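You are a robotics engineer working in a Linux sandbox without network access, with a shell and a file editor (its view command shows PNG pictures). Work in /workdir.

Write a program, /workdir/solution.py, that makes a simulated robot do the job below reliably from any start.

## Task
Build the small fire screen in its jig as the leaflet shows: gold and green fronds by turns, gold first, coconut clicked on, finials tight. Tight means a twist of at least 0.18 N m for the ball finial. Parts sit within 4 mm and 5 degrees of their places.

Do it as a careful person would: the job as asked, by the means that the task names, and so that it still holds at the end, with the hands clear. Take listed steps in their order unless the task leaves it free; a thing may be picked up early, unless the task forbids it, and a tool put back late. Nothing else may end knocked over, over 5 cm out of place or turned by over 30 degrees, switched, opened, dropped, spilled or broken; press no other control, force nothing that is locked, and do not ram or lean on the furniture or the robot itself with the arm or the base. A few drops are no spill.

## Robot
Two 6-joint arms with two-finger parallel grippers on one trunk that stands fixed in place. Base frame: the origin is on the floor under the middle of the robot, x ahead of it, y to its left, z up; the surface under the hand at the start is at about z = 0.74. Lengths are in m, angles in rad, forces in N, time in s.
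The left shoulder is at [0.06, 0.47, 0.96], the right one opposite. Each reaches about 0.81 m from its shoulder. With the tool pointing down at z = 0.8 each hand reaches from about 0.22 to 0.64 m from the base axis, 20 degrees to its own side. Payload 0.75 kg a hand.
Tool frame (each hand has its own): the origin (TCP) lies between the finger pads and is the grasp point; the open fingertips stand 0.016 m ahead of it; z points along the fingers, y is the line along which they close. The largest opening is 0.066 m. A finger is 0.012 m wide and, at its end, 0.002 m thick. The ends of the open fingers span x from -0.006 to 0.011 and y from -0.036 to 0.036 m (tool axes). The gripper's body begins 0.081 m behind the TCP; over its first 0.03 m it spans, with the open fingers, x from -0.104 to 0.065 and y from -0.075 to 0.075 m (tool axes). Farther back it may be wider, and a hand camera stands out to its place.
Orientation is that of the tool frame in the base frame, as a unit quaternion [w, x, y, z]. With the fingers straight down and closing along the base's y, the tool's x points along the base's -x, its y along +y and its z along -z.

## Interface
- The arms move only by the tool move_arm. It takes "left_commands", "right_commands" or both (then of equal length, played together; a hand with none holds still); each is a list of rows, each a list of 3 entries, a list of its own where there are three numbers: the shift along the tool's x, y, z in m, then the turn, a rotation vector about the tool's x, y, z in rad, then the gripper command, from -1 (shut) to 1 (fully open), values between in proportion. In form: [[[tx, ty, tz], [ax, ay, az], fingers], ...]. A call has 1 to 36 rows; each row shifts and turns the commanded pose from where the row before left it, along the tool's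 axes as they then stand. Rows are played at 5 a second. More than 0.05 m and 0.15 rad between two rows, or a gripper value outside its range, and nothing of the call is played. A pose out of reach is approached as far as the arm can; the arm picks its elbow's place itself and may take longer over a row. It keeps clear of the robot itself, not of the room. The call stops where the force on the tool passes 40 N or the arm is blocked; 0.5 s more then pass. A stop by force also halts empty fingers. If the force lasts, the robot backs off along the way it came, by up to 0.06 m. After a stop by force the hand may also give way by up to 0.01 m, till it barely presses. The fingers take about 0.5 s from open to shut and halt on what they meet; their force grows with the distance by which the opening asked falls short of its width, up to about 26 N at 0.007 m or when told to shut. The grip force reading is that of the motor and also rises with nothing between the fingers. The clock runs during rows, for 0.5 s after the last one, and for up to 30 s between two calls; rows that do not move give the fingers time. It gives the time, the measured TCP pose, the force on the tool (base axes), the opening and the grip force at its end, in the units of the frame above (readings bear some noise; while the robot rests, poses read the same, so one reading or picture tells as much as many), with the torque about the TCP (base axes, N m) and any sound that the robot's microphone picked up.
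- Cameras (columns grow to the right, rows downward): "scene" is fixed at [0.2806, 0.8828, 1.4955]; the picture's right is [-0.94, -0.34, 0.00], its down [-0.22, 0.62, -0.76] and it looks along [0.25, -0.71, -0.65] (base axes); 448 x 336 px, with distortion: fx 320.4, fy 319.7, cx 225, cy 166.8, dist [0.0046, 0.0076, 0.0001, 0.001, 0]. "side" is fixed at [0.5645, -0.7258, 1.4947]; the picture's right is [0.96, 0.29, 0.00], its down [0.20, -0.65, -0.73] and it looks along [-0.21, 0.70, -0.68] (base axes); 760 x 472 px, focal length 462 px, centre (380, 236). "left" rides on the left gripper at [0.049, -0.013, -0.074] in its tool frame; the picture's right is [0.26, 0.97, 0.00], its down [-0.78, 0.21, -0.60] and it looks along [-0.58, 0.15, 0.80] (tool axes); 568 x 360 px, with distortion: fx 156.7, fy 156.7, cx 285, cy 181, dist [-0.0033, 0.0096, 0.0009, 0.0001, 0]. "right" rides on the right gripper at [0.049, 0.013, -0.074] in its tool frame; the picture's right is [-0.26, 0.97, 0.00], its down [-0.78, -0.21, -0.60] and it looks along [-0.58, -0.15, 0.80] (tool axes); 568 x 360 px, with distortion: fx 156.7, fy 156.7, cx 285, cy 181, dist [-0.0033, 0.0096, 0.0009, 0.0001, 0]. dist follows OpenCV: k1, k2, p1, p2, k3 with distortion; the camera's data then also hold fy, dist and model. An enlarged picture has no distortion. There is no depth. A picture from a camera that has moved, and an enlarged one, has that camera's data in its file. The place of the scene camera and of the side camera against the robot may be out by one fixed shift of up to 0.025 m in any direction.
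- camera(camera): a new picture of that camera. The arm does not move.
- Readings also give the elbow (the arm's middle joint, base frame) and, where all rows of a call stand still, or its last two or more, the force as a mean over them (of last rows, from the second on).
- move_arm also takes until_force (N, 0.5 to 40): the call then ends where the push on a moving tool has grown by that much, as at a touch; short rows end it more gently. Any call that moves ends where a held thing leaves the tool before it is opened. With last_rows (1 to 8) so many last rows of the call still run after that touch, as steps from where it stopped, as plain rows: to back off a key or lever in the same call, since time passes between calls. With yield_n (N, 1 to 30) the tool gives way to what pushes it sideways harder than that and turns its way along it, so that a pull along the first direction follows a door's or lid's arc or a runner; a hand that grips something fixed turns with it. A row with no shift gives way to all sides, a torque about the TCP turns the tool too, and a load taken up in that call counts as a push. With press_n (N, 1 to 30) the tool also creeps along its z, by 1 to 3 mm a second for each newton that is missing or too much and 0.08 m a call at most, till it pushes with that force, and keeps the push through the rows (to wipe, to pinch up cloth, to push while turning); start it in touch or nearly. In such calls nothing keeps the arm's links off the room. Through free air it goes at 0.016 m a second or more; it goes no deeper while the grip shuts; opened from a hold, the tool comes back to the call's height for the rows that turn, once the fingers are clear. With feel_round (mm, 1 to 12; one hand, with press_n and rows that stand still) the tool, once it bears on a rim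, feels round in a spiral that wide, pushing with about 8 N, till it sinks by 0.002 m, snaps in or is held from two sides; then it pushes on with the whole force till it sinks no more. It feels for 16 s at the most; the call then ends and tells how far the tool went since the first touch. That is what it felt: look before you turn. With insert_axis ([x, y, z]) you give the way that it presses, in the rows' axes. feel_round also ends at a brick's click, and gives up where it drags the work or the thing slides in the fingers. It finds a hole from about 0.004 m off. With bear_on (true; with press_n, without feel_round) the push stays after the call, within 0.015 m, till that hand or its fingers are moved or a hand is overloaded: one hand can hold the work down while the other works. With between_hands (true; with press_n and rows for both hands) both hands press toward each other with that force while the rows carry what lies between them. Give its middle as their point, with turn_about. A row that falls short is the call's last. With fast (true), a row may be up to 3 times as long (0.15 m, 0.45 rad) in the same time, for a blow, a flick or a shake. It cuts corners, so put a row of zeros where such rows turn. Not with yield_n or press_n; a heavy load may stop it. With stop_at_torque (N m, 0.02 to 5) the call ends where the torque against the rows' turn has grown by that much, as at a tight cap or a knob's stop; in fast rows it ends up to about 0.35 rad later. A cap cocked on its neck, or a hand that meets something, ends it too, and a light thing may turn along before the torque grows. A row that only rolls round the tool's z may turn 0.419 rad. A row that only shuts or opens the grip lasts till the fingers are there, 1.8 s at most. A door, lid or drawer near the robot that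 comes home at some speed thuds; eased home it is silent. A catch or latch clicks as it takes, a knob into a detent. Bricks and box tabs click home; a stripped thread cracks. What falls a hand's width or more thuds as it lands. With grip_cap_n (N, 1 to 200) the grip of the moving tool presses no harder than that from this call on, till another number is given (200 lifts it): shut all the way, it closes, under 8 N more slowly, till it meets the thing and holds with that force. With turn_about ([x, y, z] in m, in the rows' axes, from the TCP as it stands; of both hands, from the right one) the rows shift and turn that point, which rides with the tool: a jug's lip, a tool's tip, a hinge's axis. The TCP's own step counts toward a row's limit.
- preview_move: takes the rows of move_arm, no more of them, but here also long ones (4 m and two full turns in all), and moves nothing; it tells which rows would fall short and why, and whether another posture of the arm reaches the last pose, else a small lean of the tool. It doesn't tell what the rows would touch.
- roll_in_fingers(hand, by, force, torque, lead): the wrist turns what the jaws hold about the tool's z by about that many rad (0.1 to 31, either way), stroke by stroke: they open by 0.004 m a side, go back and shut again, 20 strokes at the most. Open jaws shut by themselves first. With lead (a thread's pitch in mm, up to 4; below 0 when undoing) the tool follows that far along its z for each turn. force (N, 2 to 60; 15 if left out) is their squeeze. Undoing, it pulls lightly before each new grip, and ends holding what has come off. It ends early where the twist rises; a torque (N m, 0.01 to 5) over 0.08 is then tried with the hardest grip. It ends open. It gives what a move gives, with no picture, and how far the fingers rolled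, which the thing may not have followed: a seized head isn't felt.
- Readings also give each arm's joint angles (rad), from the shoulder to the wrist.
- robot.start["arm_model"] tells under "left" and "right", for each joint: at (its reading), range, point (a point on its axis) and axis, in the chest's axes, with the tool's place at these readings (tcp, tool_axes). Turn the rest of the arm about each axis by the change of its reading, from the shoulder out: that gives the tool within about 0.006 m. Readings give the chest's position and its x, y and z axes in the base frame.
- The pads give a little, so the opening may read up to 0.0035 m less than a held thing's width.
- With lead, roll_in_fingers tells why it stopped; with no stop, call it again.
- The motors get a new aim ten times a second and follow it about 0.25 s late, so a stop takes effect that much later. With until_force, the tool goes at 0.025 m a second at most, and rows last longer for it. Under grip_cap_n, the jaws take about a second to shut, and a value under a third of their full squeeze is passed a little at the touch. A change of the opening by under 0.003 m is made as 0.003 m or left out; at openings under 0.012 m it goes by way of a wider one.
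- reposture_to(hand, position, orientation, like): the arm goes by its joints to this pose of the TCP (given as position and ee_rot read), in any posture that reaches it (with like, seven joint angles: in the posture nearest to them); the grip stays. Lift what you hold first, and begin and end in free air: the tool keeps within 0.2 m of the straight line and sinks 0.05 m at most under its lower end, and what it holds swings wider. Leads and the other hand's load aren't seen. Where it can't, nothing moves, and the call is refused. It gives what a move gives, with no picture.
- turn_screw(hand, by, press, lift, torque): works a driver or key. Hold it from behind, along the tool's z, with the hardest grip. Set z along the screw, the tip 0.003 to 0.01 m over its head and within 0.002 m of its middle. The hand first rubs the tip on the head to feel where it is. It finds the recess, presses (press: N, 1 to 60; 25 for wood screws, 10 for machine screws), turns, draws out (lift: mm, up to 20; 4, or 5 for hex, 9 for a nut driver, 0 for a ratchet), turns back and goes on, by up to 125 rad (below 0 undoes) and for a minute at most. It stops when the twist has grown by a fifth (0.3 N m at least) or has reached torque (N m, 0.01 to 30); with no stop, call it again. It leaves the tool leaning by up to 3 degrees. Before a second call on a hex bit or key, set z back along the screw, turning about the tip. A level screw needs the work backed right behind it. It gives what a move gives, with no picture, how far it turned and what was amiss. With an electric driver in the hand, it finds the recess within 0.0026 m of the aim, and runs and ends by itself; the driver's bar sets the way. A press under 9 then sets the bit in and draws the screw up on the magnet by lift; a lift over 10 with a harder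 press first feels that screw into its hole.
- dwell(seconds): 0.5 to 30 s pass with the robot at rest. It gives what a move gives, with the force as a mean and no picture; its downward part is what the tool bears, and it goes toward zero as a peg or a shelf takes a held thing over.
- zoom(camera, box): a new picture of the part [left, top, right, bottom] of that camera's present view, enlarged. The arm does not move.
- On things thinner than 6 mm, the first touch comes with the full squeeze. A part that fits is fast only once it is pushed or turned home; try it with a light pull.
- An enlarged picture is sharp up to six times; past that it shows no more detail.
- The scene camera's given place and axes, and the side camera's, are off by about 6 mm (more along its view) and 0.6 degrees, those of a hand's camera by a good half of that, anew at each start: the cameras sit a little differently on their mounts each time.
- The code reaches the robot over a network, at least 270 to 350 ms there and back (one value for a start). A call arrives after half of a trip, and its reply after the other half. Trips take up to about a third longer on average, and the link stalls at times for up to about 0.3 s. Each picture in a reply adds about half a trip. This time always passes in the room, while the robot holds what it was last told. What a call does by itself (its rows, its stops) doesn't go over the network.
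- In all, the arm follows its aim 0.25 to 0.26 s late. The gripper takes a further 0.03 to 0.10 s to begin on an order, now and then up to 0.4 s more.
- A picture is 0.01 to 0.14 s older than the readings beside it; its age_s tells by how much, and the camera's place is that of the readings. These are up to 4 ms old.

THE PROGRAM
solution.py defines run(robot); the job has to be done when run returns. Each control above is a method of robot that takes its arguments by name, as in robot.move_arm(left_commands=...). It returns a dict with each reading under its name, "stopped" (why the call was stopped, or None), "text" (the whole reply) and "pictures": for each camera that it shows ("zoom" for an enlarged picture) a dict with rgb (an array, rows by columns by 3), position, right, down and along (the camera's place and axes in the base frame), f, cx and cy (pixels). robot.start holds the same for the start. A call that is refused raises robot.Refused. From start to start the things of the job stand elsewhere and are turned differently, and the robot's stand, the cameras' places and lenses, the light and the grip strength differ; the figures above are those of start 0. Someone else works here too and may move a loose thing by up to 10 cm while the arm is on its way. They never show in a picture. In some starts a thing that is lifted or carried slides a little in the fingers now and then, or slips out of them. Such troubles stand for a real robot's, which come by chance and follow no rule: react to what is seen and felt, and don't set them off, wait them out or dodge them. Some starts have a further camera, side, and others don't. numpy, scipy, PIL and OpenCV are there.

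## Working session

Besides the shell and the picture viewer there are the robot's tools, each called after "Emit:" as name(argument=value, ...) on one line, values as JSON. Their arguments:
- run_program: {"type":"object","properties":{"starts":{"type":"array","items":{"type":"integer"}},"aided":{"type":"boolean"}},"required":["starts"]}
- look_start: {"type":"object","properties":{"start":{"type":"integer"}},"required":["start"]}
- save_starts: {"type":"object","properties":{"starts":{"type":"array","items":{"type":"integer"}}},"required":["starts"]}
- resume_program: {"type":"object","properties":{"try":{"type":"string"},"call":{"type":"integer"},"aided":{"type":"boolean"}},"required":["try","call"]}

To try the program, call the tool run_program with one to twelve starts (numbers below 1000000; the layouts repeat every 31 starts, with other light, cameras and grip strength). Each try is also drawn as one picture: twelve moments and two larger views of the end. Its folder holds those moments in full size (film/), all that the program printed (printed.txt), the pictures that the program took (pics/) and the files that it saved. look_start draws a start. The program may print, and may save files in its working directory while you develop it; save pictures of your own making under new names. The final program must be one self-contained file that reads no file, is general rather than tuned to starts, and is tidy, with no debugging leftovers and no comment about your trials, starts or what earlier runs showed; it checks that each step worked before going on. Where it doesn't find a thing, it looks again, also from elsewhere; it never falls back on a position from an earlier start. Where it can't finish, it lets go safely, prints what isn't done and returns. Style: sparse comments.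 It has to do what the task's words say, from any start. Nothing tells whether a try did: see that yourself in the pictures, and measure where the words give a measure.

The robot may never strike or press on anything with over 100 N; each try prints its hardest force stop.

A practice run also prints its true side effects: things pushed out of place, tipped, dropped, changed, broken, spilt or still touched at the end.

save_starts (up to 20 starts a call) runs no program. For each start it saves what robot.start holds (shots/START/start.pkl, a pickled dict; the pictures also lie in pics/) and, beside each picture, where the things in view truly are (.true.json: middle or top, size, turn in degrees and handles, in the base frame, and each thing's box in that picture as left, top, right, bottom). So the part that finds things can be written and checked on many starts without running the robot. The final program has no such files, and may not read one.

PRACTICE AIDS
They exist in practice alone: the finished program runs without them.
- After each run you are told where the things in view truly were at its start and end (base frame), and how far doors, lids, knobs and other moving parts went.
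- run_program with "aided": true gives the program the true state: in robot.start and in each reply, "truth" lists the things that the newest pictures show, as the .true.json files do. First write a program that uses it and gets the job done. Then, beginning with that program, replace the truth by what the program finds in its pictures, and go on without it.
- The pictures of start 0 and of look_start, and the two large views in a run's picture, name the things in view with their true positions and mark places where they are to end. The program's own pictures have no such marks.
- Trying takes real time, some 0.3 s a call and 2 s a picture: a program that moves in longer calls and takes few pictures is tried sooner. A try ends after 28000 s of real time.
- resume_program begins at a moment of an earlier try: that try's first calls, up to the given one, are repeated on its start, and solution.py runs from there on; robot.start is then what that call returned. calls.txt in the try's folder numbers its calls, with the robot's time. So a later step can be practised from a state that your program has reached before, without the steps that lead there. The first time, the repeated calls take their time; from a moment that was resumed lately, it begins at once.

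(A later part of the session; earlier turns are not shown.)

```bash
cd /workdir; cat src/h_kit.py src/i_motion.py src/l_job.py
```

```text
# ---------------------------------------------------------------- the kit

FROND_KINDS = 'drooping', 'arching', 'rising', 'upright'
SPINDLE_Y, TRUNK_TOP, SPINDLE_TOP, HUB = 29.9, 100.0, 170.4, 8.0


def at(x=0.0, y=0.0, z=0.0, R=np.eye(3)):
    return pose(R, np.array([x, y, z]) * MM)


def about(*azimuths):
    return [a + half for a in azimuths for half in (0, 180)]


def foot_holds():
    return [(at(z=70), 12.8, AROUND, (2, 10), 0), (at(z=83), 12.8, AROUND, (2, 10), 0.4), (at(z=38), 23.8, AROUND, (8,), 0.5),
            *[(at(x, 0, 26), 7.6, (0, 180), (9,), 1) for x in (-30, 30)]]


def rail_holds():
    return [(at(0, y, 12.1, rx(90 * DEG)), 21.8, about(*range(54, 127, 12)), (2, 7), abs(y) / 100) for y in range(-75, 76, 15)]


def trunk_holds():
    stations = [(0, 8, 2, 22.5), (1.3, 20, 11, 22.2), (7.6, 40, 21, 21.2), (16.6, 60, 28, 20.4), (27.2, 80, 23, 19.4)]
    return [*[(at(0, y, z, rx(-lean * DEG)), width, AROUND, (4, 10), 0) for y, z, lean, width in stations],
            *[(at(0, SPINDLE_Y, z), 7.2, about(0, 15, 75, 90, 105, 165), (10,), 2) for z in (108, 125)]]


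def frond_holds(kind, side):
    rib = spline(FROND_RIBS[kind], 9)[:, :3] * (1, side, 1)
    holds = [(at(z=HUB / 2), 20.8, about(*range(50, 131, 10)), (10,), 0), (at(z=HUB / 2, R=rx(90 * DEG)), HUB, (0, 180), (8, 13), 2)]
    for k in range(1, 6):
        along = unit(rib[k + 1] - rib[k - 1])
        across = unit(cross(EX, along))
        holds.append((at(*rib[k], np.column_stack([across, cross(along, across), along])), 5, (0, 180), (6,), 2 + 0.6 * k))
    return holds


def upright_holds():
    return [(at(z=z), 21.6, AROUND, (2,), abs(z - 110) / 200) for z in (50, 90, 130, 180)]


def panel_holds():
    return [(at(x, 0, 198.4), 4.8, (0, 180), (0, 7), abs(x) / 100) for x in (-140, -30, -20, -10, 0, 10, 20, 30, 140)]


class Seat:
    """A place in the screen: what goes there, on which hosts, and how far it slides down to get there."""

    def __init__(self, name, hosts, offset, symmetry, depth):
        self.name, self.hosts, self.offset, self.depth, self.part = name, hosts, offset, depth * MM, None
        self.spins = pose(rz(np.arange(symmetry) * 2 * np.pi / symmetry))

    def pose(self, height=0.0):
        ends = [(host.part.pose if host.part else host.pose()) @ self.offset @ shift(z=height) for host in self.hosts]
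        if len(ends) == 1:
            return ends[0]
        left, right = (M[:3, 3] for M in ends)
        y = unit(left - right)
        x = unit(cross(y, EZ))
        return pose(np.column_stack([x, y, cross(x, y)]), (left + right) / 2)

    def targets(self):
        return self.pose() @ self.spins

    def approach(self):
        """Moves of the seated part to the poses by which it comes, the nearest first."""
        return np.array([shift(-8 * MM * (len(self.hosts) - 1), 0, self.depth + 10 * MM)])

    def way(self):
        """All moves of the seated part that the hand must be able to make."""
        return np.concatenate([upward(self.depth + 3 * MM), self.approach()])

    def misfit(self, M):
        """Height of a pose above the seat, its distance from the seat's axis, and its turn."""
        D = inv(self.pose()) @ M
        return D[2, 3], norm(D[:2, 3]), tilt_of(D) if len(self.spins) > 2 else norm(rotvec(D @ self.spins)).min()


class PanelSeat(Seat):
    def targets(self):
        """The panel may lean toward the robot where the arm would not reach otherwise."""
        return np.concatenate([self.pose() @ pose(rx(-lean * DEG)) @ self.spins for lean in range(10)])

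    def approach(self):
        """The panel slides in between the left upright and the tree, and then turns into line."""
        pivot = apply(self.pose(), 0.04 * EX)
        turns = [shift(z=self.depth + lift * MM) @ turn_about(yaw * DEG * EZ, pivot) for yaw, lift in ((7, 9), (20, 35))]
        return np.array(turns + [pose(p=rz(20 * DEG) @ EY * d) @ turns[-1] for d in (0.05, 0.12, 0.2, 0.31)])


class FinialSeat(Seat):
    def way(self):
        strokes = [turn_about(a * DEG * EZ, self.pose()[:3, 3]) for a in (18, 36, 18, 0, -18, -36)]
        return np.concatenate([super().way(), strokes])


def stock(scene):
    """Adds fixtures and parts to the scene, the racked ones in their places on the racks."""
    def fixture(name, lofts):
        scene.bodies.append(Body(scene.belief, name, Shape(lofts)))
        return scene.bodies[-1]

    def part(name, lofts, weight, holds, rack=None, place=None, sunk=0, stands=False):
        new = Part(scene.belief, name, Shape(lofts), weight, holds, stands)
        if rack:
            new.put(rack, place, doubt(0.4, 0.3))
            new.found, new.sunk = True, sunk * MM
        scene.bodies.append(new)

    rack = fixture('rail rack', rail_rack_shape())
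    scene.jig = fixture('jig', jig_shape())
    part('socketed rail', socketed_rail_shape(), 4.2, rail_holds(), rack, at(45, 0, 35), 33)
    part('plain rail', plain_rail_shape(), 3.1, rail_holds(), rack, at(-45, 0, 35), 33)
    for colour, side, lofts in (('green', -1, green_rack_shape()), ('gold', 1, gold_rack_shape())):
        rack = fixture(colour + ' rack', lofts)
        for kind, (x, z) in enumerate(FROND_POSTS):
            place = at(x, 0, z + 0.4, rx(-side * 2.5 * DEG))
            part(f'{FROND_KINDS[kind]} {colour} frond', frond_shape(kind, side), 0.2, frond_holds(kind, side), rack, place, 13)
    rack = fixture('foot rack', foot_rack_shape())
    for x, y in UPRIGHT_PEGS:
        part('upright', upright_shape(), 2.0, upright_holds(), rack, at(x, y, 18), 22)
    part('panel', panel_shape(), 5.8, panel_holds(), fixture('panel rack', panel_rack_shape()), at(z=18), 37)
    fixture('easel', easel_shape())
    part('trunk', trunk_shape(), 1.4, trunk_holds())
    for _ in range(2):
        part('foot', foot_shape(), 2.4, foot_holds())
    for _ in range(2):
        part('finial', finial_shape(), 0.4, [(at(z=27.6), 26.6, AROUND, (4,), 0)], stands=True)
    part('coconut', coconut_shape(), 0.2, [(at(z=15), 22, AROUND, (6, 11), 0)], stands=True)


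def leaflet(jig):
    """The seats in the order of assembly."""
    base = Seat('jig', [], None, 1, 0)
    base.part = jig
    feet = [Seat('foot', [base], at(0, y, 8.6), 2, 22) for y in (160, -160)]
    rail = Seat('socketed rail', feet, at(z=44.2), 1, 50)
    trunk = Seat('trunk', [rail], at(-42.1, -88, 28.8), 1, 27)
    names = [f'{kind} {colour} frond' for kind in FROND_KINDS for colour in ('gold', 'green')] + ['coconut']
    heights = TRUNK_TOP + HUB * np.arange(9)
    tree = [Seat(name, [trunk], at(0, SPINDLE_Y, z), 18 if name == 'coconut' else 1, SPINDLE_TOP - z)
            for name, z in zip(names, heights)]
    uprights = [Seat('upright', [foot], at(z=68.4), 18, 26) for foot in feet]
    panel = PanelSeat('panel', [rail], at(z=24, R=rz(90 * DEG)), 2, 20)
    top = Seat('plain rail', uprights, at(z=201.4), 2, 34)
    finials = [FinialSeat('finial', [upright], at(z=225.6), 18, 10) for upright in uprights]
    return [*feet, rail, trunk, *tree, *uprights, panel, top, *finials]
# ---------------------------------------------------------------- moving

def aim(place, heading, pitch, roll=0):
    return pose(rz(heading * DEG) @ ry(np.pi - pitch * DEG) @ rz(roll * DEG), place)


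def lookouts(side):
    """Tool poses from which a hand's camera covers its half of the table; the last one is where it rests."""
    return [aim((0.30, 0.20 * side, 1.15), -20 * side, 20), aim((0.50, 0.30 * side, 1.15), -20 * side, 20, 140 * side),
            aim((0.46, 0.56 * side, 1.12), -60 * side, 25), aim((0.36, 0.55 * side, 1.15), 0, 15),
            aim((0.24, 0.36 * side, 1.10), -45 * side, 45)]


def apart(A, B):
    """Distance and angle between two poses."""
    D = inv(A) @ B
    return norm(D[:3, 3]), norm(rotvec(D))


class Motion:
    def __init__(self, robot, planner):
        self.robot, self.planner, self.arms, self.heard = robot, planner, planner.arms, ''

    def call(self, control, **arguments):
        try:
            reply = control(**arguments)
        except self.robot.Refused as refusal:
            raise Trouble(f'a move was refused: {refusal}')
        for arm in self.arms:
            arm.read(reply)
            if arm.held and arm.width < max(1.5 * MM, arm.grip.width - 0.018):
                arm.held.attach(self.planner.scene.ground, 0)
                arm.held.found, arm.held, reply['stopped'] = False, None, f'the {arm.held.name} slipped out'
        self.heard += reply['text']
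        return reply

    def play(self, paths, opening=None, **options):
        """Plays joint paths of one or both arms; the fingers go to the opening halfway through."""
        count = max(map(len, paths.values()))
        for first in range(0, count, 36):
            steps = range(first, min(first + 36, count))
            rows = {arm.name + '_commands': arm.rows([path[min(k, len(path) - 1)] for k in steps],
                                                     [arm.opening if opening is None or k < count // 2 else opening for k in steps])
                    for arm, path in paths.items()}
            reply = self.call(self.robot.move_arm, **rows, **options)
            if reply['stopped']:
                for arm in paths:
                    arm.push = np.zeros(6)
                    arm.settle(1)
                if options and 'torque' in reply['stopped']:
                    break
                raise Trouble(f'a move was stopped: {reply["stopped"]}')
        track(paths, reply)  #dev
        return reply

    def sweep(self, goals, trust=0.5):
        """Takes both arms straight to these joint angles, high above the table."""
        self.play({arm: paced([arm.q, q], 0.04) for arm, q in zip(self.arms, goals)})
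        for arm in self.arms:
            arm.settle(trust)

    def travel(self, arm, T, bend=1, opening=None):
        goal, path = arm.solve(T, np.sign(bend)), []
        if leeway(goal) < -0.02:
            raise Trouble(f'the {arm.name} arm does not reach')
        corners = self.planner.route(arm, goal, max(arm.width, opening or 0))
        for a, b in zip(corners, corners[1:]):
            if a[4] * b[4] > 0:
                path += paced([a, b], 0.03 if arm.held else 0.04)
                continue
            if path:
                self.play({arm: path})
            M, path = arm_links(b)[2], [b]
            self.call(self.robot.reposture_to, hand=arm.name, position=(M[:3, 3] + arm.shoulder).tolist(),
                      orientation=np.roll(Rotation.from_matrix(M[:3, :3]).as_quat(), 1).tolist(),
                      like=np.insert(b * arm.signs, 2, 0).tolist())
            arm.settle(1)
        self.play({arm: path}, opening)
        note('travel', arm.name, len(corners), len(path), miss(arm.tool.pose, T), arm.q)  #dev
        arm.settle(0.35)

    def line(self, arm, poses, pace):
        steps, last = [], arm.tool.pose
        for T in poses:
            distance, angle = apart(last, T)
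            count = int(max(distance / pace, angle / min(0.11, 10 * pace))) + 1
            steps += [blend(last, T, (k + 1) / count) for k in range(count)]
            last = T
        path = arm.solve(np.array(steps))
        if leeway(path).min() < -0.06 or np.abs(np.diff([arm.q, *path], axis=0)).max() > 0.8:
            raise Trouble(f'the {arm.name} arm cannot follow a straight line')
        return [*path, path[-1]]

    def glide(self, arm, poses, pace=0.012, push=0.0, **options):
        """Moves the tool along straight lines through these poses, pushing upward by so many newtons."""
        path = self.line(arm, poses, pace)
        arm.push[5] = push
        reply = self.play({arm: path}, **options)
        arm.push[5] = 0
        note('  glide', push, miss(arm.tool.pose, poses[-1]), np.array(reply[arm.name + '_wrist_force']), np.array(reply[arm.name + '_wrist_torque']), sounds(reply))  #dev
        return reply

    def press(self, arm, force):
        """Bears down with this force where the tool stands."""
        arm.sense = np.clip(joint_torques(joint_twists(arm.q), arm_links(arm.q)[2][:3, 3], -20 * EZ), -1, 1)
        arm.push[5] = -force
        reply = self.play({arm: [arm.q] * 4})
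        note('  press', force, arm.tool.pose[:3, 3] * 1e3, np.array(reply[arm.name + '_wrist_force']), sounds(reply))  #dev
        arm.push[5] = 0
        return reply

    def home_in(self, arm, goal, point=np.zeros(3)):
        """Brings a point that rides on the free tool close to where it is with the tool at goal()."""
        for _ in range(3):
            T = goal()
            if norm(apply(arm.tool.pose, point) - apply(T, point)) < 1.8 * MM and apart(arm.tool.pose, T)[1] < 1.5 * DEG:
                return
            self.glide(arm, [T])
            arm.settle(0.5)

    def set_fingers(self, arm, opening):
        row, arm.opening = [[0, 0, 0], [0, 0, 0], float(2 * min(opening, WIDE_OPEN) / WIDE_OPEN - 1)], opening
        return self.call(self.robot.move_arm, **{arm.name + '_commands': [row, row]})

    def park(self, arm):
        T = lookouts(arm.side)[-1]
        if np.abs(arm.q - arm.solve(T, 1)).max() > 0.15:
            self.travel(arm, T, opening=None if arm.held else WIDE_OPEN)
# ---------------------------------------------------------------- the job

class Job:
    def __init__(self, robot):
        self.scene = Scene()
        self.arms = [Arm(self.scene.belief, name, robot.start) for name in ('left', 'right')]
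        stock(self.scene)
        self.seats, self.planner = leaflet(self.scene.jig), Planner(self.scene, self.arms)
        self.motion = Motion(robot, self.planner)
        self.sight, self.shun = Sight(robot, self.scene, self.motion), []

    def other(self, arm):
        return self.arms[1 - self.arms.index(arm)]

    def require(self, part, *arguments):
        if not self.sight.check(part, *arguments):
            part.found = False
            raise Trouble(f'the {part.name} is not where it was expected')

    def take(self, part, leg):
        arm, motion, G, planned = leg.arm, self.motion, leg.grip.pose, part.pose
        giver = self.other(arm)
        handed = giver.held is part
        if not handed:
            motion.park(giver)
        motion.travel(arm, part.pose @ G @ shift(z=-BACK_OFF), leg.q_from[4], self.planner.opening(part, planned @ G, leg.grip.width))
        self.require(part, (1.5, 1.5))
        distance, angle = apart(planned @ G, part.pose @ G)
        if distance > 6 * MM or angle > 8 * DEG:
            raise Trouble(f'the {part.name} has moved')
        T = part.pose @ G
        motion.glide(arm, [T @ shift(z=-0.75 * BACK_OFF), T @ shift(z=-3 * MM), T])
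        motion.home_in(arm, lambda: T)
        motion.set_fingers(arm, 0)
        note('grip', part.name, round(arm.width * 1e3, 1), leg.grip.width * 1e3)  #dev
        if not -4.5 * MM < arm.width - leg.grip.width < 2.5 * MM:
            motion.set_fingers(arm, opening_for(max(arm.width, leg.grip.width)))
            motion.glide(arm, [arm.tool.pose @ shift(z=-BACK_OFF)])
            self.shun.append(G)
            raise Trouble(f'the fingers missed the {part.name}')
        part.attach(arm.tool, doubt(1, 1, G))
        if handed:
            self.let_go(giver)
        arm.held, arm.grip = part, leg.grip
        if not handed:
            motion.glide(arm, leg.way_out @ arm.tool.pose, 0.008, push=2 * (part.sunk > 0))
            self.require(part, (3, 2))
        motion.park(giver)

    def let_go(self, arm):
        part, arm.held = arm.held, None
        self.motion.set_fingers(arm, self.planner.opening(part, arm.tool.pose, arm.grip.width))
        self.motion.glide(arm, [arm.tool.pose @ shift(z=-BACK_OFF)])

    def lay_down(self, part, leg):
        arm, motion = leg.arm, self.motion
        motion.travel(arm, leg.way_in[-1] @ leg.target @ inv(part.local), leg.q_to[4])
        self.require(part, (1.5, 1))
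        T = leg.target @ inv(part.local)
        motion.glide(arm, [shift(z=8 * MM) @ T, shift(z=-MM) @ T], 0.005)
        part.attach(self.scene.ground, doubt(4, 3, shift(*part.balance)))
        self.let_go(arm)
        part.laying_cost += 3
        self.require(part, (2, 2))

    def plan(self, seat, shun):
        """The part that is easiest to bring to a seat, and the legs of its way."""
        used = [s.part for s in self.seats]
        parts = [b for b in self.scene.bodies if b.name == seat.name and b not in used]
        parts = [arm.held for arm in self.arms if arm.held in parts] or parts
        for part in parts:
            if not part.known:
                self.regain(part)
        plans = [(*self.planner.legs(part, seat, shun), part) for part in parts]
        _, legs, part = min(plans, key=lambda plan: plan[0])
        if not legs:
            self.planner.daring = min(self.planner.daring + MM, 3 * MM)
            raise Trouble(f'no grip brings the {seat.name} to its place')
        return part, legs

    def regain(self, part):
        holder = next((arm for arm in self.arms if arm.held is part), None)
        if holder or isinstance(part.parent, Body):
            for arm in self.arms:
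                self.motion.park(arm)
            part.found = True
            part.found = part.known and self.sight.check(part, (3, 2), 3)
        if not part.found and holder:
            raise Trouble(f'the {part.name} is not seen in the fingers')
        if not part.found:
            self.sight.hunt(part)

    def carry(self, part, seat, legs):
        for leg in legs:
            if leg.arm.held is not part:
                self.take(part, leg)
            if leg.kind == 'lay down':
                return self.lay_down(part, leg)
            if leg.kind == 'hand over':
                self.motion.travel(leg.arm, leg.target @ inv(part.local), leg.q_to[4])
            if leg.kind == 'fit':
                FITTINGS.get(seat.name, Fitting)(self, seat, leg).run()
                seat.part = part

    def clear_jig(self):
        """Lays the trunk aside if feet and rail would cover it."""
        named = {b.name: b for b in self.scene.bodies}
        trunk, seat = named['trunk'], self.seats[3]
        coming = [(named[s.name].shape, s.pose(), 0) for s in self.seats[:3]]
        if not trunk.known:
            self.regain(trunk)
        clear = gap(coming, apply(trunk.pose, trunk.dots)[None], 0, 0.06)[0]
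        held = any(arm.held for arm in self.arms)
        if not held and (clear > 0.05 or clear > 8 * MM and self.planner.legs(trunk, seat, (), coming)[0] < 14):
            return True
        legs = self.planner.legs(trunk, seat, self.shun, coming, aside=True)[1]
        if legs:
            self.carry(trunk, seat, legs)
        return False

    def fill(self, seat):
        part, legs = self.plan(seat, self.shun)
        self.carry(part, seat, legs)
        return seat.part is not None

    def persist(self, step, *arguments, tries=9):
        """Repeats a step till it is done."""
        self.shun, self.planner.daring = [], 0.0
        for _ in range(tries):
            try:
                if step(*arguments):
                    return True
            except Trouble as trouble:
                note('TROUBLE', trouble)  #dev
                print(trouble)
        return False
```

```bash
cd /workdir; cat src/j_sight.py src/k_fitting.py dev/cfg.py dev/main.py dev/p1.py dev/dry
```

```text
# ---------------------------------------------------------------- looking

class Sight:
    """Takes pictures and keeps the scene in step with them."""

    def __init__(self, robot, scene, motion):
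        self.robot, self.scene, self.motion, self.arms = robot, scene, motion, motion.arms
        self.lenses, self.hands = {}, {arm.name: arm for arm in self.arms}
        for name, picture in robot.start['pictures'].items():
            slot = None if name in self.hands else scene.belief.add(camera_pose(picture), doubt(0.6, 14))
            self.lenses[name] = View(picture, name, Frame(scene.belief, None, slot), [])

    def frame(self, camera):
        return self.hands[camera].camera if camera in self.hands else self.lenses[camera].frame

    def robot_solids(self):
        return [solid for arm in self.arms for solid in arm.solids]

    def picture(self, camera, X=None):
        """A picture, enlarged to frame the points X if they are given."""
        lens, frame = self.lenses[camera], self.frame(camera)
        uv = np.array([(0, 0), lens.size]) if X is None else np.clip(lens.project(apply(inv(frame.pose), X)), 0, lens.size)
        half = np.clip((np.ptp(uv, axis=0) / lens.size).max() / 2, 1 / 12, 1 / 2) * lens.size
        middle = np.clip((uv.min(0) + uv.max(0)) / 2, half, lens.size - half)
        reply = self.robot.zoom(camera=camera, box=[int(round(v)) for v in (*(middle - half), *(middle + half))])
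        view = View(reply['pictures']['zoom'], camera, frame, self.robot_solids())
        view.cast = lens.cast
        for arm in self.arms:
            arm.pictured = True
        return view

    def visible(self, camera, body):
        """The share of a body that nothing else hides from a camera."""
        lens, C, X = self.lenses[camera], self.frame(camera).pose, apply(body.pose, body.dots)
        others = as_solids([b for b in self.scene.known() if b is not body] + self.robot_solids())
        clear = first_hits(others, C[:3, 3], unit(X - C[:3, 3]))[0] > norm(X - C[:3, 3])
        return np.mean(clear & lens.inside(lens.project(apply(inv(C), X))))

    def best_cameras(self, body):
        """The cameras that see a body, each next one adding the most to those before it."""
        gains, known, order = {}, 0.03 * np.eye(3), []
        for camera, lens in self.lenses.items():
            share, line = self.visible(camera, body), body.middle - self.frame(camera).pose[:3, 3]
            if share > 0.15:
                gains[camera] = share ** 2 * (np.eye(3) - np.outer(unit(line), unit(line))) / (1 + 400 * norm(line) / lens.f)
        while gains:
            order.append(max(gains, key=lambda c: np.linalg.det(known + gains[c])))
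            known = known + gains.pop(order[-1])
        return order

    def close_ups(self, cameras, X, margin):
        X = (X[:, None] + margin * np.concatenate([np.eye(3), -np.eye(3)])).reshape(-1, 3)
        return [self.picture(camera, X) for camera in cameras]

    def check(self, part, slack, count=2, hosts=(), around=()):
        """Measures a part anew, which may have shifted by slack (degrees, mm); false if it is not seen there."""
        scene, bodies, cameras, views = self.scene, [part], self.best_cameras(part), []
        X = np.concatenate([apply(M, part.dots) for M in (part.pose, *around)])
        if isinstance(part.parent, Body):
            hosts = [*hosts, part.parent]
        elif not hosts:
            fixtures = [b for b in scene.known() if not isinstance(b, Part)]
            hosts = sorted(fixtures, key=lambda b: norm(b.middle - part.middle))[:2]
        for host in hosts:
            while isinstance(host, Body) and host not in bodies:
                host.loosen(host.wobble)
                bodies, host = bodies + [host], host.parent
        bodies += [f for arm in self.arms for f in arm.fingers if norm(arm.tool.pose[:3, 3] - part.middle) < 0.2]
        state, trials, arm = scene.belief.state(), [], next((arm for arm in self.arms if arm.held is part), None)

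        def attempt(start, *widths):
            scene.belief.restore(state)
            scene.belief.values[part.slot] = start @ part.local
            for k in widths:
                part.loosen(k ** 2 * doubt(*slack, shift(*part.balance)))
                matches = scene.fit(views, bodies, 24 * k)
            show(scene, views, part, matches, state)  #dev
            share, length = matches[part]
            trials.append((share * (length > 80), scene.belief.state()))
            return trials[-1][0] > 0.7

        views += self.close_ups(cameras[:count], X, 0.015)
        if attempt(np.eye(4), 1):
            return True
        views += self.close_ups(cameras[count:], X, 0.03)
        trials.clear()
        pivots = [turn_about(a * DEG * EY, 8 * MM * EZ) for a in ((0, 15, -15, 35, -35, 60, -60) if arm else (0,))]
        if attempt(np.eye(4), 1) or any(attempt(pivot, 4, 1) for pivot in pivots):
            return True
        share, outcome = max(trials, key=lambda trial: trial[0])
        scene.belief.restore(outcome if share > 0.55 else state)
        return share > 0.55

    def tour(self):
        """Pictures of the whole table from the hands' lookouts and the fixed cameras."""
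        views = []
        for poses in zip(*[lookouts(arm.side) for arm in self.arms]):
            self.motion.sweep([arm.solve(T, 1) for arm, T in zip(self.arms, poses)])
            views += [self.picture(camera) for camera in self.hands]
        return views + [self.picture(camera) for camera in self.lenses if camera not in self.hands]

    def search(self, part, clues):
        """Looks closely at the places where the clues suggest that a loose part lies."""
        scene, part.found, part.sunk = self.scene, False, 0.0
        for M, _ in scene.guesses(part, clues):
            part.put(scene.ground, M, 0)
            views = self.close_ups(self.best_cameras(part)[:3], part.middle[None], part.shape.reach + 0.03)
            if views:
                scene.find(part, scene.clues(views), 0.65, 150, [shift(*part.middle[:2], TABLE_Z) if part.stands else M])
            if part.found:
                for c in clues:
                    c.add(as_solids([part]))
                return

    def areas(self, spots):
        """Enlarged pictures of these stretches of the table, from each camera that faces them."""
        return [view for spot in spots for camera, lens in self.lenses.items()
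                if lens.inside(lens.project(apply(inv(self.frame(camera).pose), spot)))
                for view in self.close_ups([camera], spot + 0.14 * np.array([EX, EY, -EX, -EY]), 0.03)]

    def hunt(self, part):
        """Seeks a lost part near its last place, then all over the table, then from other sides."""
        scene, last = self.scene, np.append(part.middle[:2], TABLE_Z)
        table = apply(scene.jig.pose, [(x, y, 0) for x in (-0.17, 0.07) for y in (-0.5, -0.25, 0, 0.25, 0.5)])
        part.found = False
        for stage in range(0 if in_workspace(last) else 1, 4):
            for arm in self.arms:
                if stage < 2 or arm.held:
                    self.motion.park(arm)
                else:
                    self.motion.travel(arm, lookouts(arm.side)[stage - 2])
            self.search(part, scene.clues(self.areas(table if stage else [last])))
            if part.found:
                return
        raise Trouble(f'the {part.name} cannot be found')

    def survey(self):
        """Calibrates cameras and arms, and finds everything on the table."""
        scene = self.scene
        self.motion.sweep([arm.q - (0, 0.25, 0, 0, 0, 0) for arm in self.arms], 1)
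        views = self.tour()
        for camera, lens in self.lenses.items():
            own = [view for view in views if view.camera == camera]
            lens.cast = colour_cast(np.concatenate([table_pixels(view) for view in own]))
            for view in own:
                view.cast = lens.cast
            for view in own[:3] if camera in self.hands else ():
                scene.fit([view], [f for f in view.robot if f.parent is view.frame.parent and f.shape in FINGERS])
        fixtures = [b for b in scene.bodies if not isinstance(b, Part)]
        scene.register(views, fixtures[:2])
        clues = scene.clues(views)
        for body in fixtures:
            if not body.found:
                scene.find(body, clues, 0.35 if body.name == 'easel' else 0.55, 500)
        state = scene.belief.state()
        matches = scene.fit(views, scene.known(), shrink=0.1)
        scene.belief.restore(state)
        note('survey', {b.name: round(float(m[0]), 2) for b, m in matches.items()})  #dev
        for body, (share, _) in matches.items():
            body.found = share > 0.3
        for part in scene.bodies:
            if isinstance(part, Part) and not part.known:
                self.search(part, clues)
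# ---------------------------------------------------------------- fitting

HOVER = 3 * MM
LEANS = np.arange(-4, 10.1, 0.25) * DEG


class Fitting:
    """Slides the part that an arm holds into its seat."""

    def __init__(self, job, seat, leg):
        self.job, self.motion, self.seat, self.arm, self.part = job, job.motion, seat, leg.arm, leg.arm.held
        self.hosts, self.bend = [host.part for host in seat.hosts], np.sign(leg.q_to[4])
        self.spin = seat.spins[norm(rotvec(inv(seat.pose() @ seat.spins) @ leg.target)).argmin()]

    @property
    def height(self):
        return self.seat.misfit(self.part.pose)[0]

    def tool_for(self, M):
        """The tool pose that gives the part this pose, leaning no more than reach and an overloaded shoulder demand."""
        arm = self.arm
        T = pose(ry(-LEANS) @ M[:3, :3], M[:3, 3]) @ self.spin @ inv(self.part.local)
        q = arm.solve(T, self.bend)
        reserve = 1.5 * DEG * arm.overloaded(q[LEANS == 0]) * np.clip(self.seat.misfit(M)[0] / self.seat.depth, 0, 1)
        rise = arm.overloaded(arm.q) * np.maximum(arm.q[1] - q[:, 1], 0)
        k = np.argmin(np.abs(LEANS - reserve) + 3 * rise + 3 * np.maximum(0.02 - leeway(q), 0))
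        if LEANS[k]: note('    lean', round(LEANS[k] / DEG, 2), arm.overloaded(q[k]), q[k])  #dev
        return T[k]

    def tool_at(self, height):
        return self.tool_for(self.seat.pose(height))

    def look(self, slack, count=2, around=()):
        self.job.require(self.part, slack, count, self.hosts, around)

    def seated(self, within):
        height, aside, turn = self.seat.misfit(self.part.pose)
        note('  misfit', np.array([height / MM, aside / MM, turn / DEG]), miss(self.part.pose, self.seat.pose() @ self.spin))  #dev
        return height < within and aside < 3.5 * MM and turn < 11 * DEG

    def run(self):
        seat, moves = self.seat, self.seat.approach()
        self.motion.travel(self.arm, self.tool_for(moves[-1] @ seat.pose()), self.bend)
        for stretch in [moves[2:-1], moves[:2]] if len(moves) > 1 else [moves[:0]]:
            self.look((1.5, 1), 3, [seat.pose() @ self.spin])
            if len(stretch):
                self.motion.glide(self.arm, [self.tool_for(move @ seat.pose()) for move in stretch[::-1]])
                self.arm.settle(0.35)
        for _ in range(3):
            self.hover()
            if self.enter():
                return self.finish()
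            for height in np.arange(self.height, seat.depth + HOVER, 7 * MM):
                self.motion.glide(self.arm, [self.tool_at(height + 7 * MM)], 0.005, push=3)
        raise Trouble(f'the {self.part.name} does not go in')

    def hover(self):
        arm, seat = self.arm, self.seat
        self.motion.glide(arm, [self.tool_at(seat.depth + k * HOVER) for k in (2, 1)])
        arm.settle(0.5)
        self.look((0.5, 0.3), 2, [seat.pose(seat.depth - 0.01) @ self.spin])
        self.motion.home_in(arm, lambda: self.tool_at(seat.depth + HOVER), self.part.local[:3, 3])

    def shake(self, force):
        keyed, M = len(self.seat.spins) == len(self.hosts) == 1, self.seat.pose(self.height - MM)
        shakes = [pose(rz(3 * DEG * np.sin(1.5 * a) * keyed), 1.5 * MM * rz(a) @ EX) for a in np.linspace(0, 4 * np.pi, 13)]
        self.motion.glide(self.arm, M @ np.array(shakes + [np.eye(4)]) @ inv(M) @ self.tool_for(M), 0.005, push=-force)

    def enter(self):
        arm, depth, stalls = self.arm, self.seat.depth, 0
        for _ in range(14):
            before = self.height
            sunk = max(depth - before, 0)
            if stalls:
                self.shake(2 + 3 * stalls)
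            else:
                self.motion.glide(arm, [self.tool_at(max(depth - 1.5 * sunk - 5 * MM, 0))], 0.005, push=-3 * (sunk > 2 * MM))
            note('  level', stalls, round(self.height * 1e3, 1))  #dev
            stalls = stalls + 1 if before - self.height < min(3 * MM, 0.5 * before) else 0
            if self.height < MM + 2 * MM * stalls or stalls > 1:
                self.motion.glide(arm, [self.tool_at(self.height)])
                self.look((1.5, 1))
                if self.seated(1.5 * MM + 0.7 * MM * stalls):
                    return True
                if stalls > 2 or self.height < 0:
                    break
        return False

    def release(self):
        self.part.attach(self.hosts[0], doubt(1, 0.7))
        self.part.sunk, self.part.wobble = self.seat.depth, doubt(0.3, 0.15)

    def finish(self):
        self.release()
        self.job.let_go(self.arm)
        self.look((1, 0.7))
        if not self.seated(3.5 * MM):
            raise Trouble(f'the {self.part.name} does not sit in its place')


class Clicking(Fitting):
    def enter(self):
        self.motion.heard = ''
        self.motion.glide(self.arm, [self.tool_at(self.seat.depth - 4 * MM)], 0.005)
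        self.shake(3)
        for force in (8, 14, 20, 26, 31):
            if 'click' not in self.motion.heard:
                self.motion.press(self.arm, force)
        self.motion.press(self.arm, 0)
        self.look((2, 1))
        return self.seated(2.5 * MM) and 'click' in self.motion.heard


class Screwing(Fitting):
    def arc(self, T):
        """The turns about the seat's axis that the hand can make from this pose, in clockwise order."""
        arm, M, turns = self.arm, self.seat.pose(), pose(rz(np.arange(150, -151, -6) * DEG))
        poses = M @ turns @ inv(M) @ T
        q, solids = arm.solve(poses, self.bend), self.job.planner.solids(self.part)
        clear = hand_gap(solids, poses[:, None], np.full(len(q), opening_for(arm.grip.width)), 0.01)
        clear = np.minimum(clear, gap(solids, *arm_balls(*arm.links(q)[:2]), 0.01))
        good = (leeway(q) > 0.05) & (clear > 4 * MM) & (np.abs(np.gradient(q, axis=0)).max(1) < 0.4)
        here = len(q) // 2
        good[here] = True
        stretch = np.cumsum(~good)
        return turns[good & (stretch == stretch[here])]

    def hover(self):
        arm, M, T = self.arm, self.seat.pose(), self.tool_at(self.seat.depth + 3 * HOVER)
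        turns = [turn for turn in self.arc(T)[::-1] if yaw_of(turn) >= 0]
        self.motion.glide(arm, M @ turns @ inv(M) @ T)
        self.spin = turns[-1] @ self.spin
        super().hover()

    def enter(self):
        arm, motion, part, seat = self.arm, self.motion, self.part, self.seat
        motion.glide(arm, [self.tool_at(seat.depth - 3 * MM)], 0.005)
        self.shake(3)
        self.look((1.5, 1))
        self.seated(0)
        for stroke in range(24):
            M, T = seat.pose(), self.tool_at(self.height)
            turns = self.arc(T)
            turns = turns[[yaw_of(turn) <= 0 for turn in turns]]
            reply = motion.glide(arm, M @ turns @ inv(M) @ T, push=-2, stop_at_torque=0.35)
            note('stroke', stroke, len(turns) * 6, round(arm.width * 1e3, 1))  #dev
            grip = part.local
            self.release()
            arm.held = None
            opened = motion.set_fingers(arm, opening_for(arm.grip.width))
            note('  opened', np.array(opened[arm.name + '_wrist_torque']))  #dev
            motion.glide(arm, M @ turns[[yaw_of(turn) >= yaw_of(inv(M) @ arm.tool.pose @ inv(T) @ M) - 0.03 for turn in turns]][::-1] @ inv(M) @ T)
            self.look((1, 1))
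            self.seated(0)
            motion.home_in(arm, lambda: pose(seat.pose()[:3, :3], apply(part.pose, arm.grip.point)) @ self.spin @ shift(*-arm.grip.point) @ inv(grip))
            motion.set_fingers(arm, 0)
            part.put(part.parent, inv(part.parent.pose) @ pose((seat.pose() @ self.spin)[:3, :3], part.pose[:3, 3]), doubt(1, 0.5))
            part.attach(arm.tool, doubt(1, 0.5))
            arm.held = part
            self.stops = getattr(self, 'stops', 0) + bool(reply['stopped'])
            if self.stops > 2:
                break
        return True


FITTINGS = {'coconut': Clicking, 'finial': Screwing}
def go(J,r,ck):
    if not J.scene.jig.found: J.sight.survey(); ck('survey')
    for seat in J.seats[:13] if r.num in(42,38) else J.seats[:3]+J.seats[13:19]:
        if not seat.part: J.fill(seat); ck(seat.name)
from lib import *
from rec import Rec
import traceback
def run(robot):
    r=Rec(robot); NOTE[0]=r.log; cnt=[0]
    def name(): cnt[0]+=1; return f'look_{r.n:04d}_{cnt[0]}.jpg'
    SHOW[0]=name
    cfg={}; exec(open('/workdir/dev/cfg.py').read(),globals(),cfg)
    here=os.path.basename(os.getcwd()); key=lambda d:np.round(np.concatenate([d['left_joint angles'],d['right_joint angles']]),3)
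    if r.start['time_s']>0:
        fs=glob.glob(f'/workdir/runs/*_start{r.num}*/ck_*.pkl'); f=min(sorted(fs)[::-1],key=lambda f:round(abs(float(f.split('_')[-1][:-4])-r.start['time_s']),1))
        d=pickle.load(open(f,'rb')); r.log('resume',f,r.start['time_s']); r.start=d['start']; r.n=d['n']
        for p in r.start['pictures'].values(): p['rgb']=np.zeros(p['shape'],np.uint8)
        J=Job(r); restore(J,d['snap'])
    else: J=Job(r)
    start={k:v for k,v in r.start.items() if k!='pictures'}; start['pictures']={c:{**{k:v for k,v in p.items() if k!='rgb'},'shape':p['rgb'].shape} for c,p in r.start['pictures'].items()}
    def ck(label):
        if r.lastname in('zoom','camera'): J.motion.call(r.dwell,seconds=.5)
        pickle.dump(dict(start=start,n=r.n,snap=snapshot(J)),open(f'ck_{r.n}_{r.time:.1f}.pkl','wb')); r.log('=====',label,'call',r.n)
    import lib; lib.checkpoint=ck; lib.REC=r
    try: cfg['go'](J,r,ck)
    except Exception: r.log('CRASH',traceback.format_exc()[-900:])
"planner dry run on surveyed worlds"
from lib import *
class Fake:
    class Refused(Exception): pass
    def __init__(s,run):
        s.cs=calls(run); s.start=s.cs[0]['r']; s.k=0
        for c,p in s.start['pictures'].items(): p['rgb']=cv2.imread(f'/workdir/runs/{run}/pics/000_{c}.png') if os.path.exists(f'/workdir/runs/{run}/pics/000_{c}.png') else np.zeros({'scene':(336,448,3),'side':(472,760,3)}.get(c,(360,568,3)))
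def world(n):
    f=f'/workdir/ck/w{n}.pkl'; r=Fake(f'007_start{n}'); J=Job(r); S=J.scene
    if os.path.exists(f):
        restore(J,pickle.load(open(f,'rb'))); c=S.bodies[-1]
        if not c.found: c.put(S.ground,S.jig.pose@shift(-.25,-.36),doubt(1,1)); c.found=True
        return J
    V=[]
    for c in r.cs[1:19]:
        if 'left_position' in c['r']:
            if len(V)>=10: break
            for a in J.arms: a.read(c['r'])
        if 'file' in c:
            p=dict(c['r']['pictures']['zoom']); p['rgb']=np.ascontiguousarray(cv2.imread(c['file'])[:,:,::-1]); n=c['kw']['camera']
            for a in J.arms: a.pictured=True
            V.append(View(p,n,J.sight.frame(n),J.sight.robot_solids()))
    V.sort(key=lambda v:v.camera not in J.sight.hands)
    J.motion.sweep=lambda *a:0; J.sight.tour=lambda:V; J.sight.search=lambda part,clues:(setattr(part,'found',False),part.put(S.ground,np.eye(4),0),S.find(part,clues,.5,60))
    NOTE[0]=lambda *a:0; J.sight.survey()
    for b in S.bodies:
        if getattr(b,'stands',0): b.put(S.ground,shift(*b.middle[:2],TABLE_Z),doubt(1,1))
    for a in J.arms: a.q=a.solve(lookouts(a.side)[-1],1)
    pickle.dump(snapshot(J),open(f,'wb')); restore(J,snapshot(J)); return J
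def dry(J,only=None):
    out=[]; S=J.scene; cost=[0]; legs0=J.planner.legs
    def legs(*a,**k): r=legs0(*a,**k); r[1] and setattr(r[1][0],'total',r[0]); return r
    J.planner.legs=legs
    def carry(part,seat,legs):
        txt.append(f'{legs[0].total:.0f}'+''.join(l.arm.name[0].upper()+{'fit':'','lay down':'_','hand over':'>','keep':'k'}[l.kind] for l in legs))
        if legs[0].kind=='lay down': part.put(S.ground,legs[0].target,doubt(.1,.1)); part.laying_cost+=3; return
        for a in J.arms: a.held=None
        if legs[-1].kind=='keep':
            a=legs[-1].arm; setq(a,legs[-1].q_from); a.held,a.grip=part,legs[-1].grip; part.put(a.tool,inv(a.grip.pose),doubt(.1,.1)); return
        if seat.name=='panel': txt[-1]+=f'lean{tilt_of(legs[-1].target)/DEG:.0f}'
        h=seat.hosts[0].part; part.put(h,inv(h.pose)@seat.pose(),doubt(.1,.1)); seat.part=part
    def regain(p): raise Trouble('?')
    J.carry=carry; J.regain=regain
    import builtins,lib; lib.print=lambda e:txt.append('?' if str(e)=='?' else 'X')
    for k,seat in enumerate([None]+J.seats):
        txt=[]; t=time.time(); name=seat.name if seat else 'clear'
        if not only or any(o in name for o in only): J.persist(J.fill,seat,tries=4) if seat else J.persist(J.clear_jig,tries=3)
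        txt=','.join(txt)
        for a in J.arms: a.held=None
        (len(txt)>2 or txt[:1]>'5') and out.append(''.join(w[:2] for w in name.split()[:2])+':'+txt+(f'({time.time()-t:.0f}s)' if time.time()-t>8 else ''))
        if seat and not seat.part:
            part=[b for b in S.bodies if b.name==seat.name and b not in[s.part for s in J.seats]][0]
            h=seat.hosts[0].part; part.put(h,inv(h.pose)@seat.pose(),doubt(.1,.1)); part.found=True; seat.part=part
    return ' '.join(out)
if __name__=='__main__':
  ns=[a for a in sys.argv[1:] if a.isdigit()]
  for n in ns:
    J=world(n); NOTE[0]=print if len(ns)==1 else lambda *a:0; t=time.time()
    print(n,J.scene.jig.pose[:2,3],dry(J,[a for a in sys.argv[1:] if not a.isdigit()]),round(time.time()-t),flush=True)
#!/bin/bash
cd /workdir/dev; python p1.py 31 32 33 34 35 36 "$@" > /tmp/o1 2>&1 & python p1.py 37 38 39 40 41 42 "$@" >/tmp/o2 2>&1; wait; cat /tmp/o1 /tmp/o2 | tail -30
```

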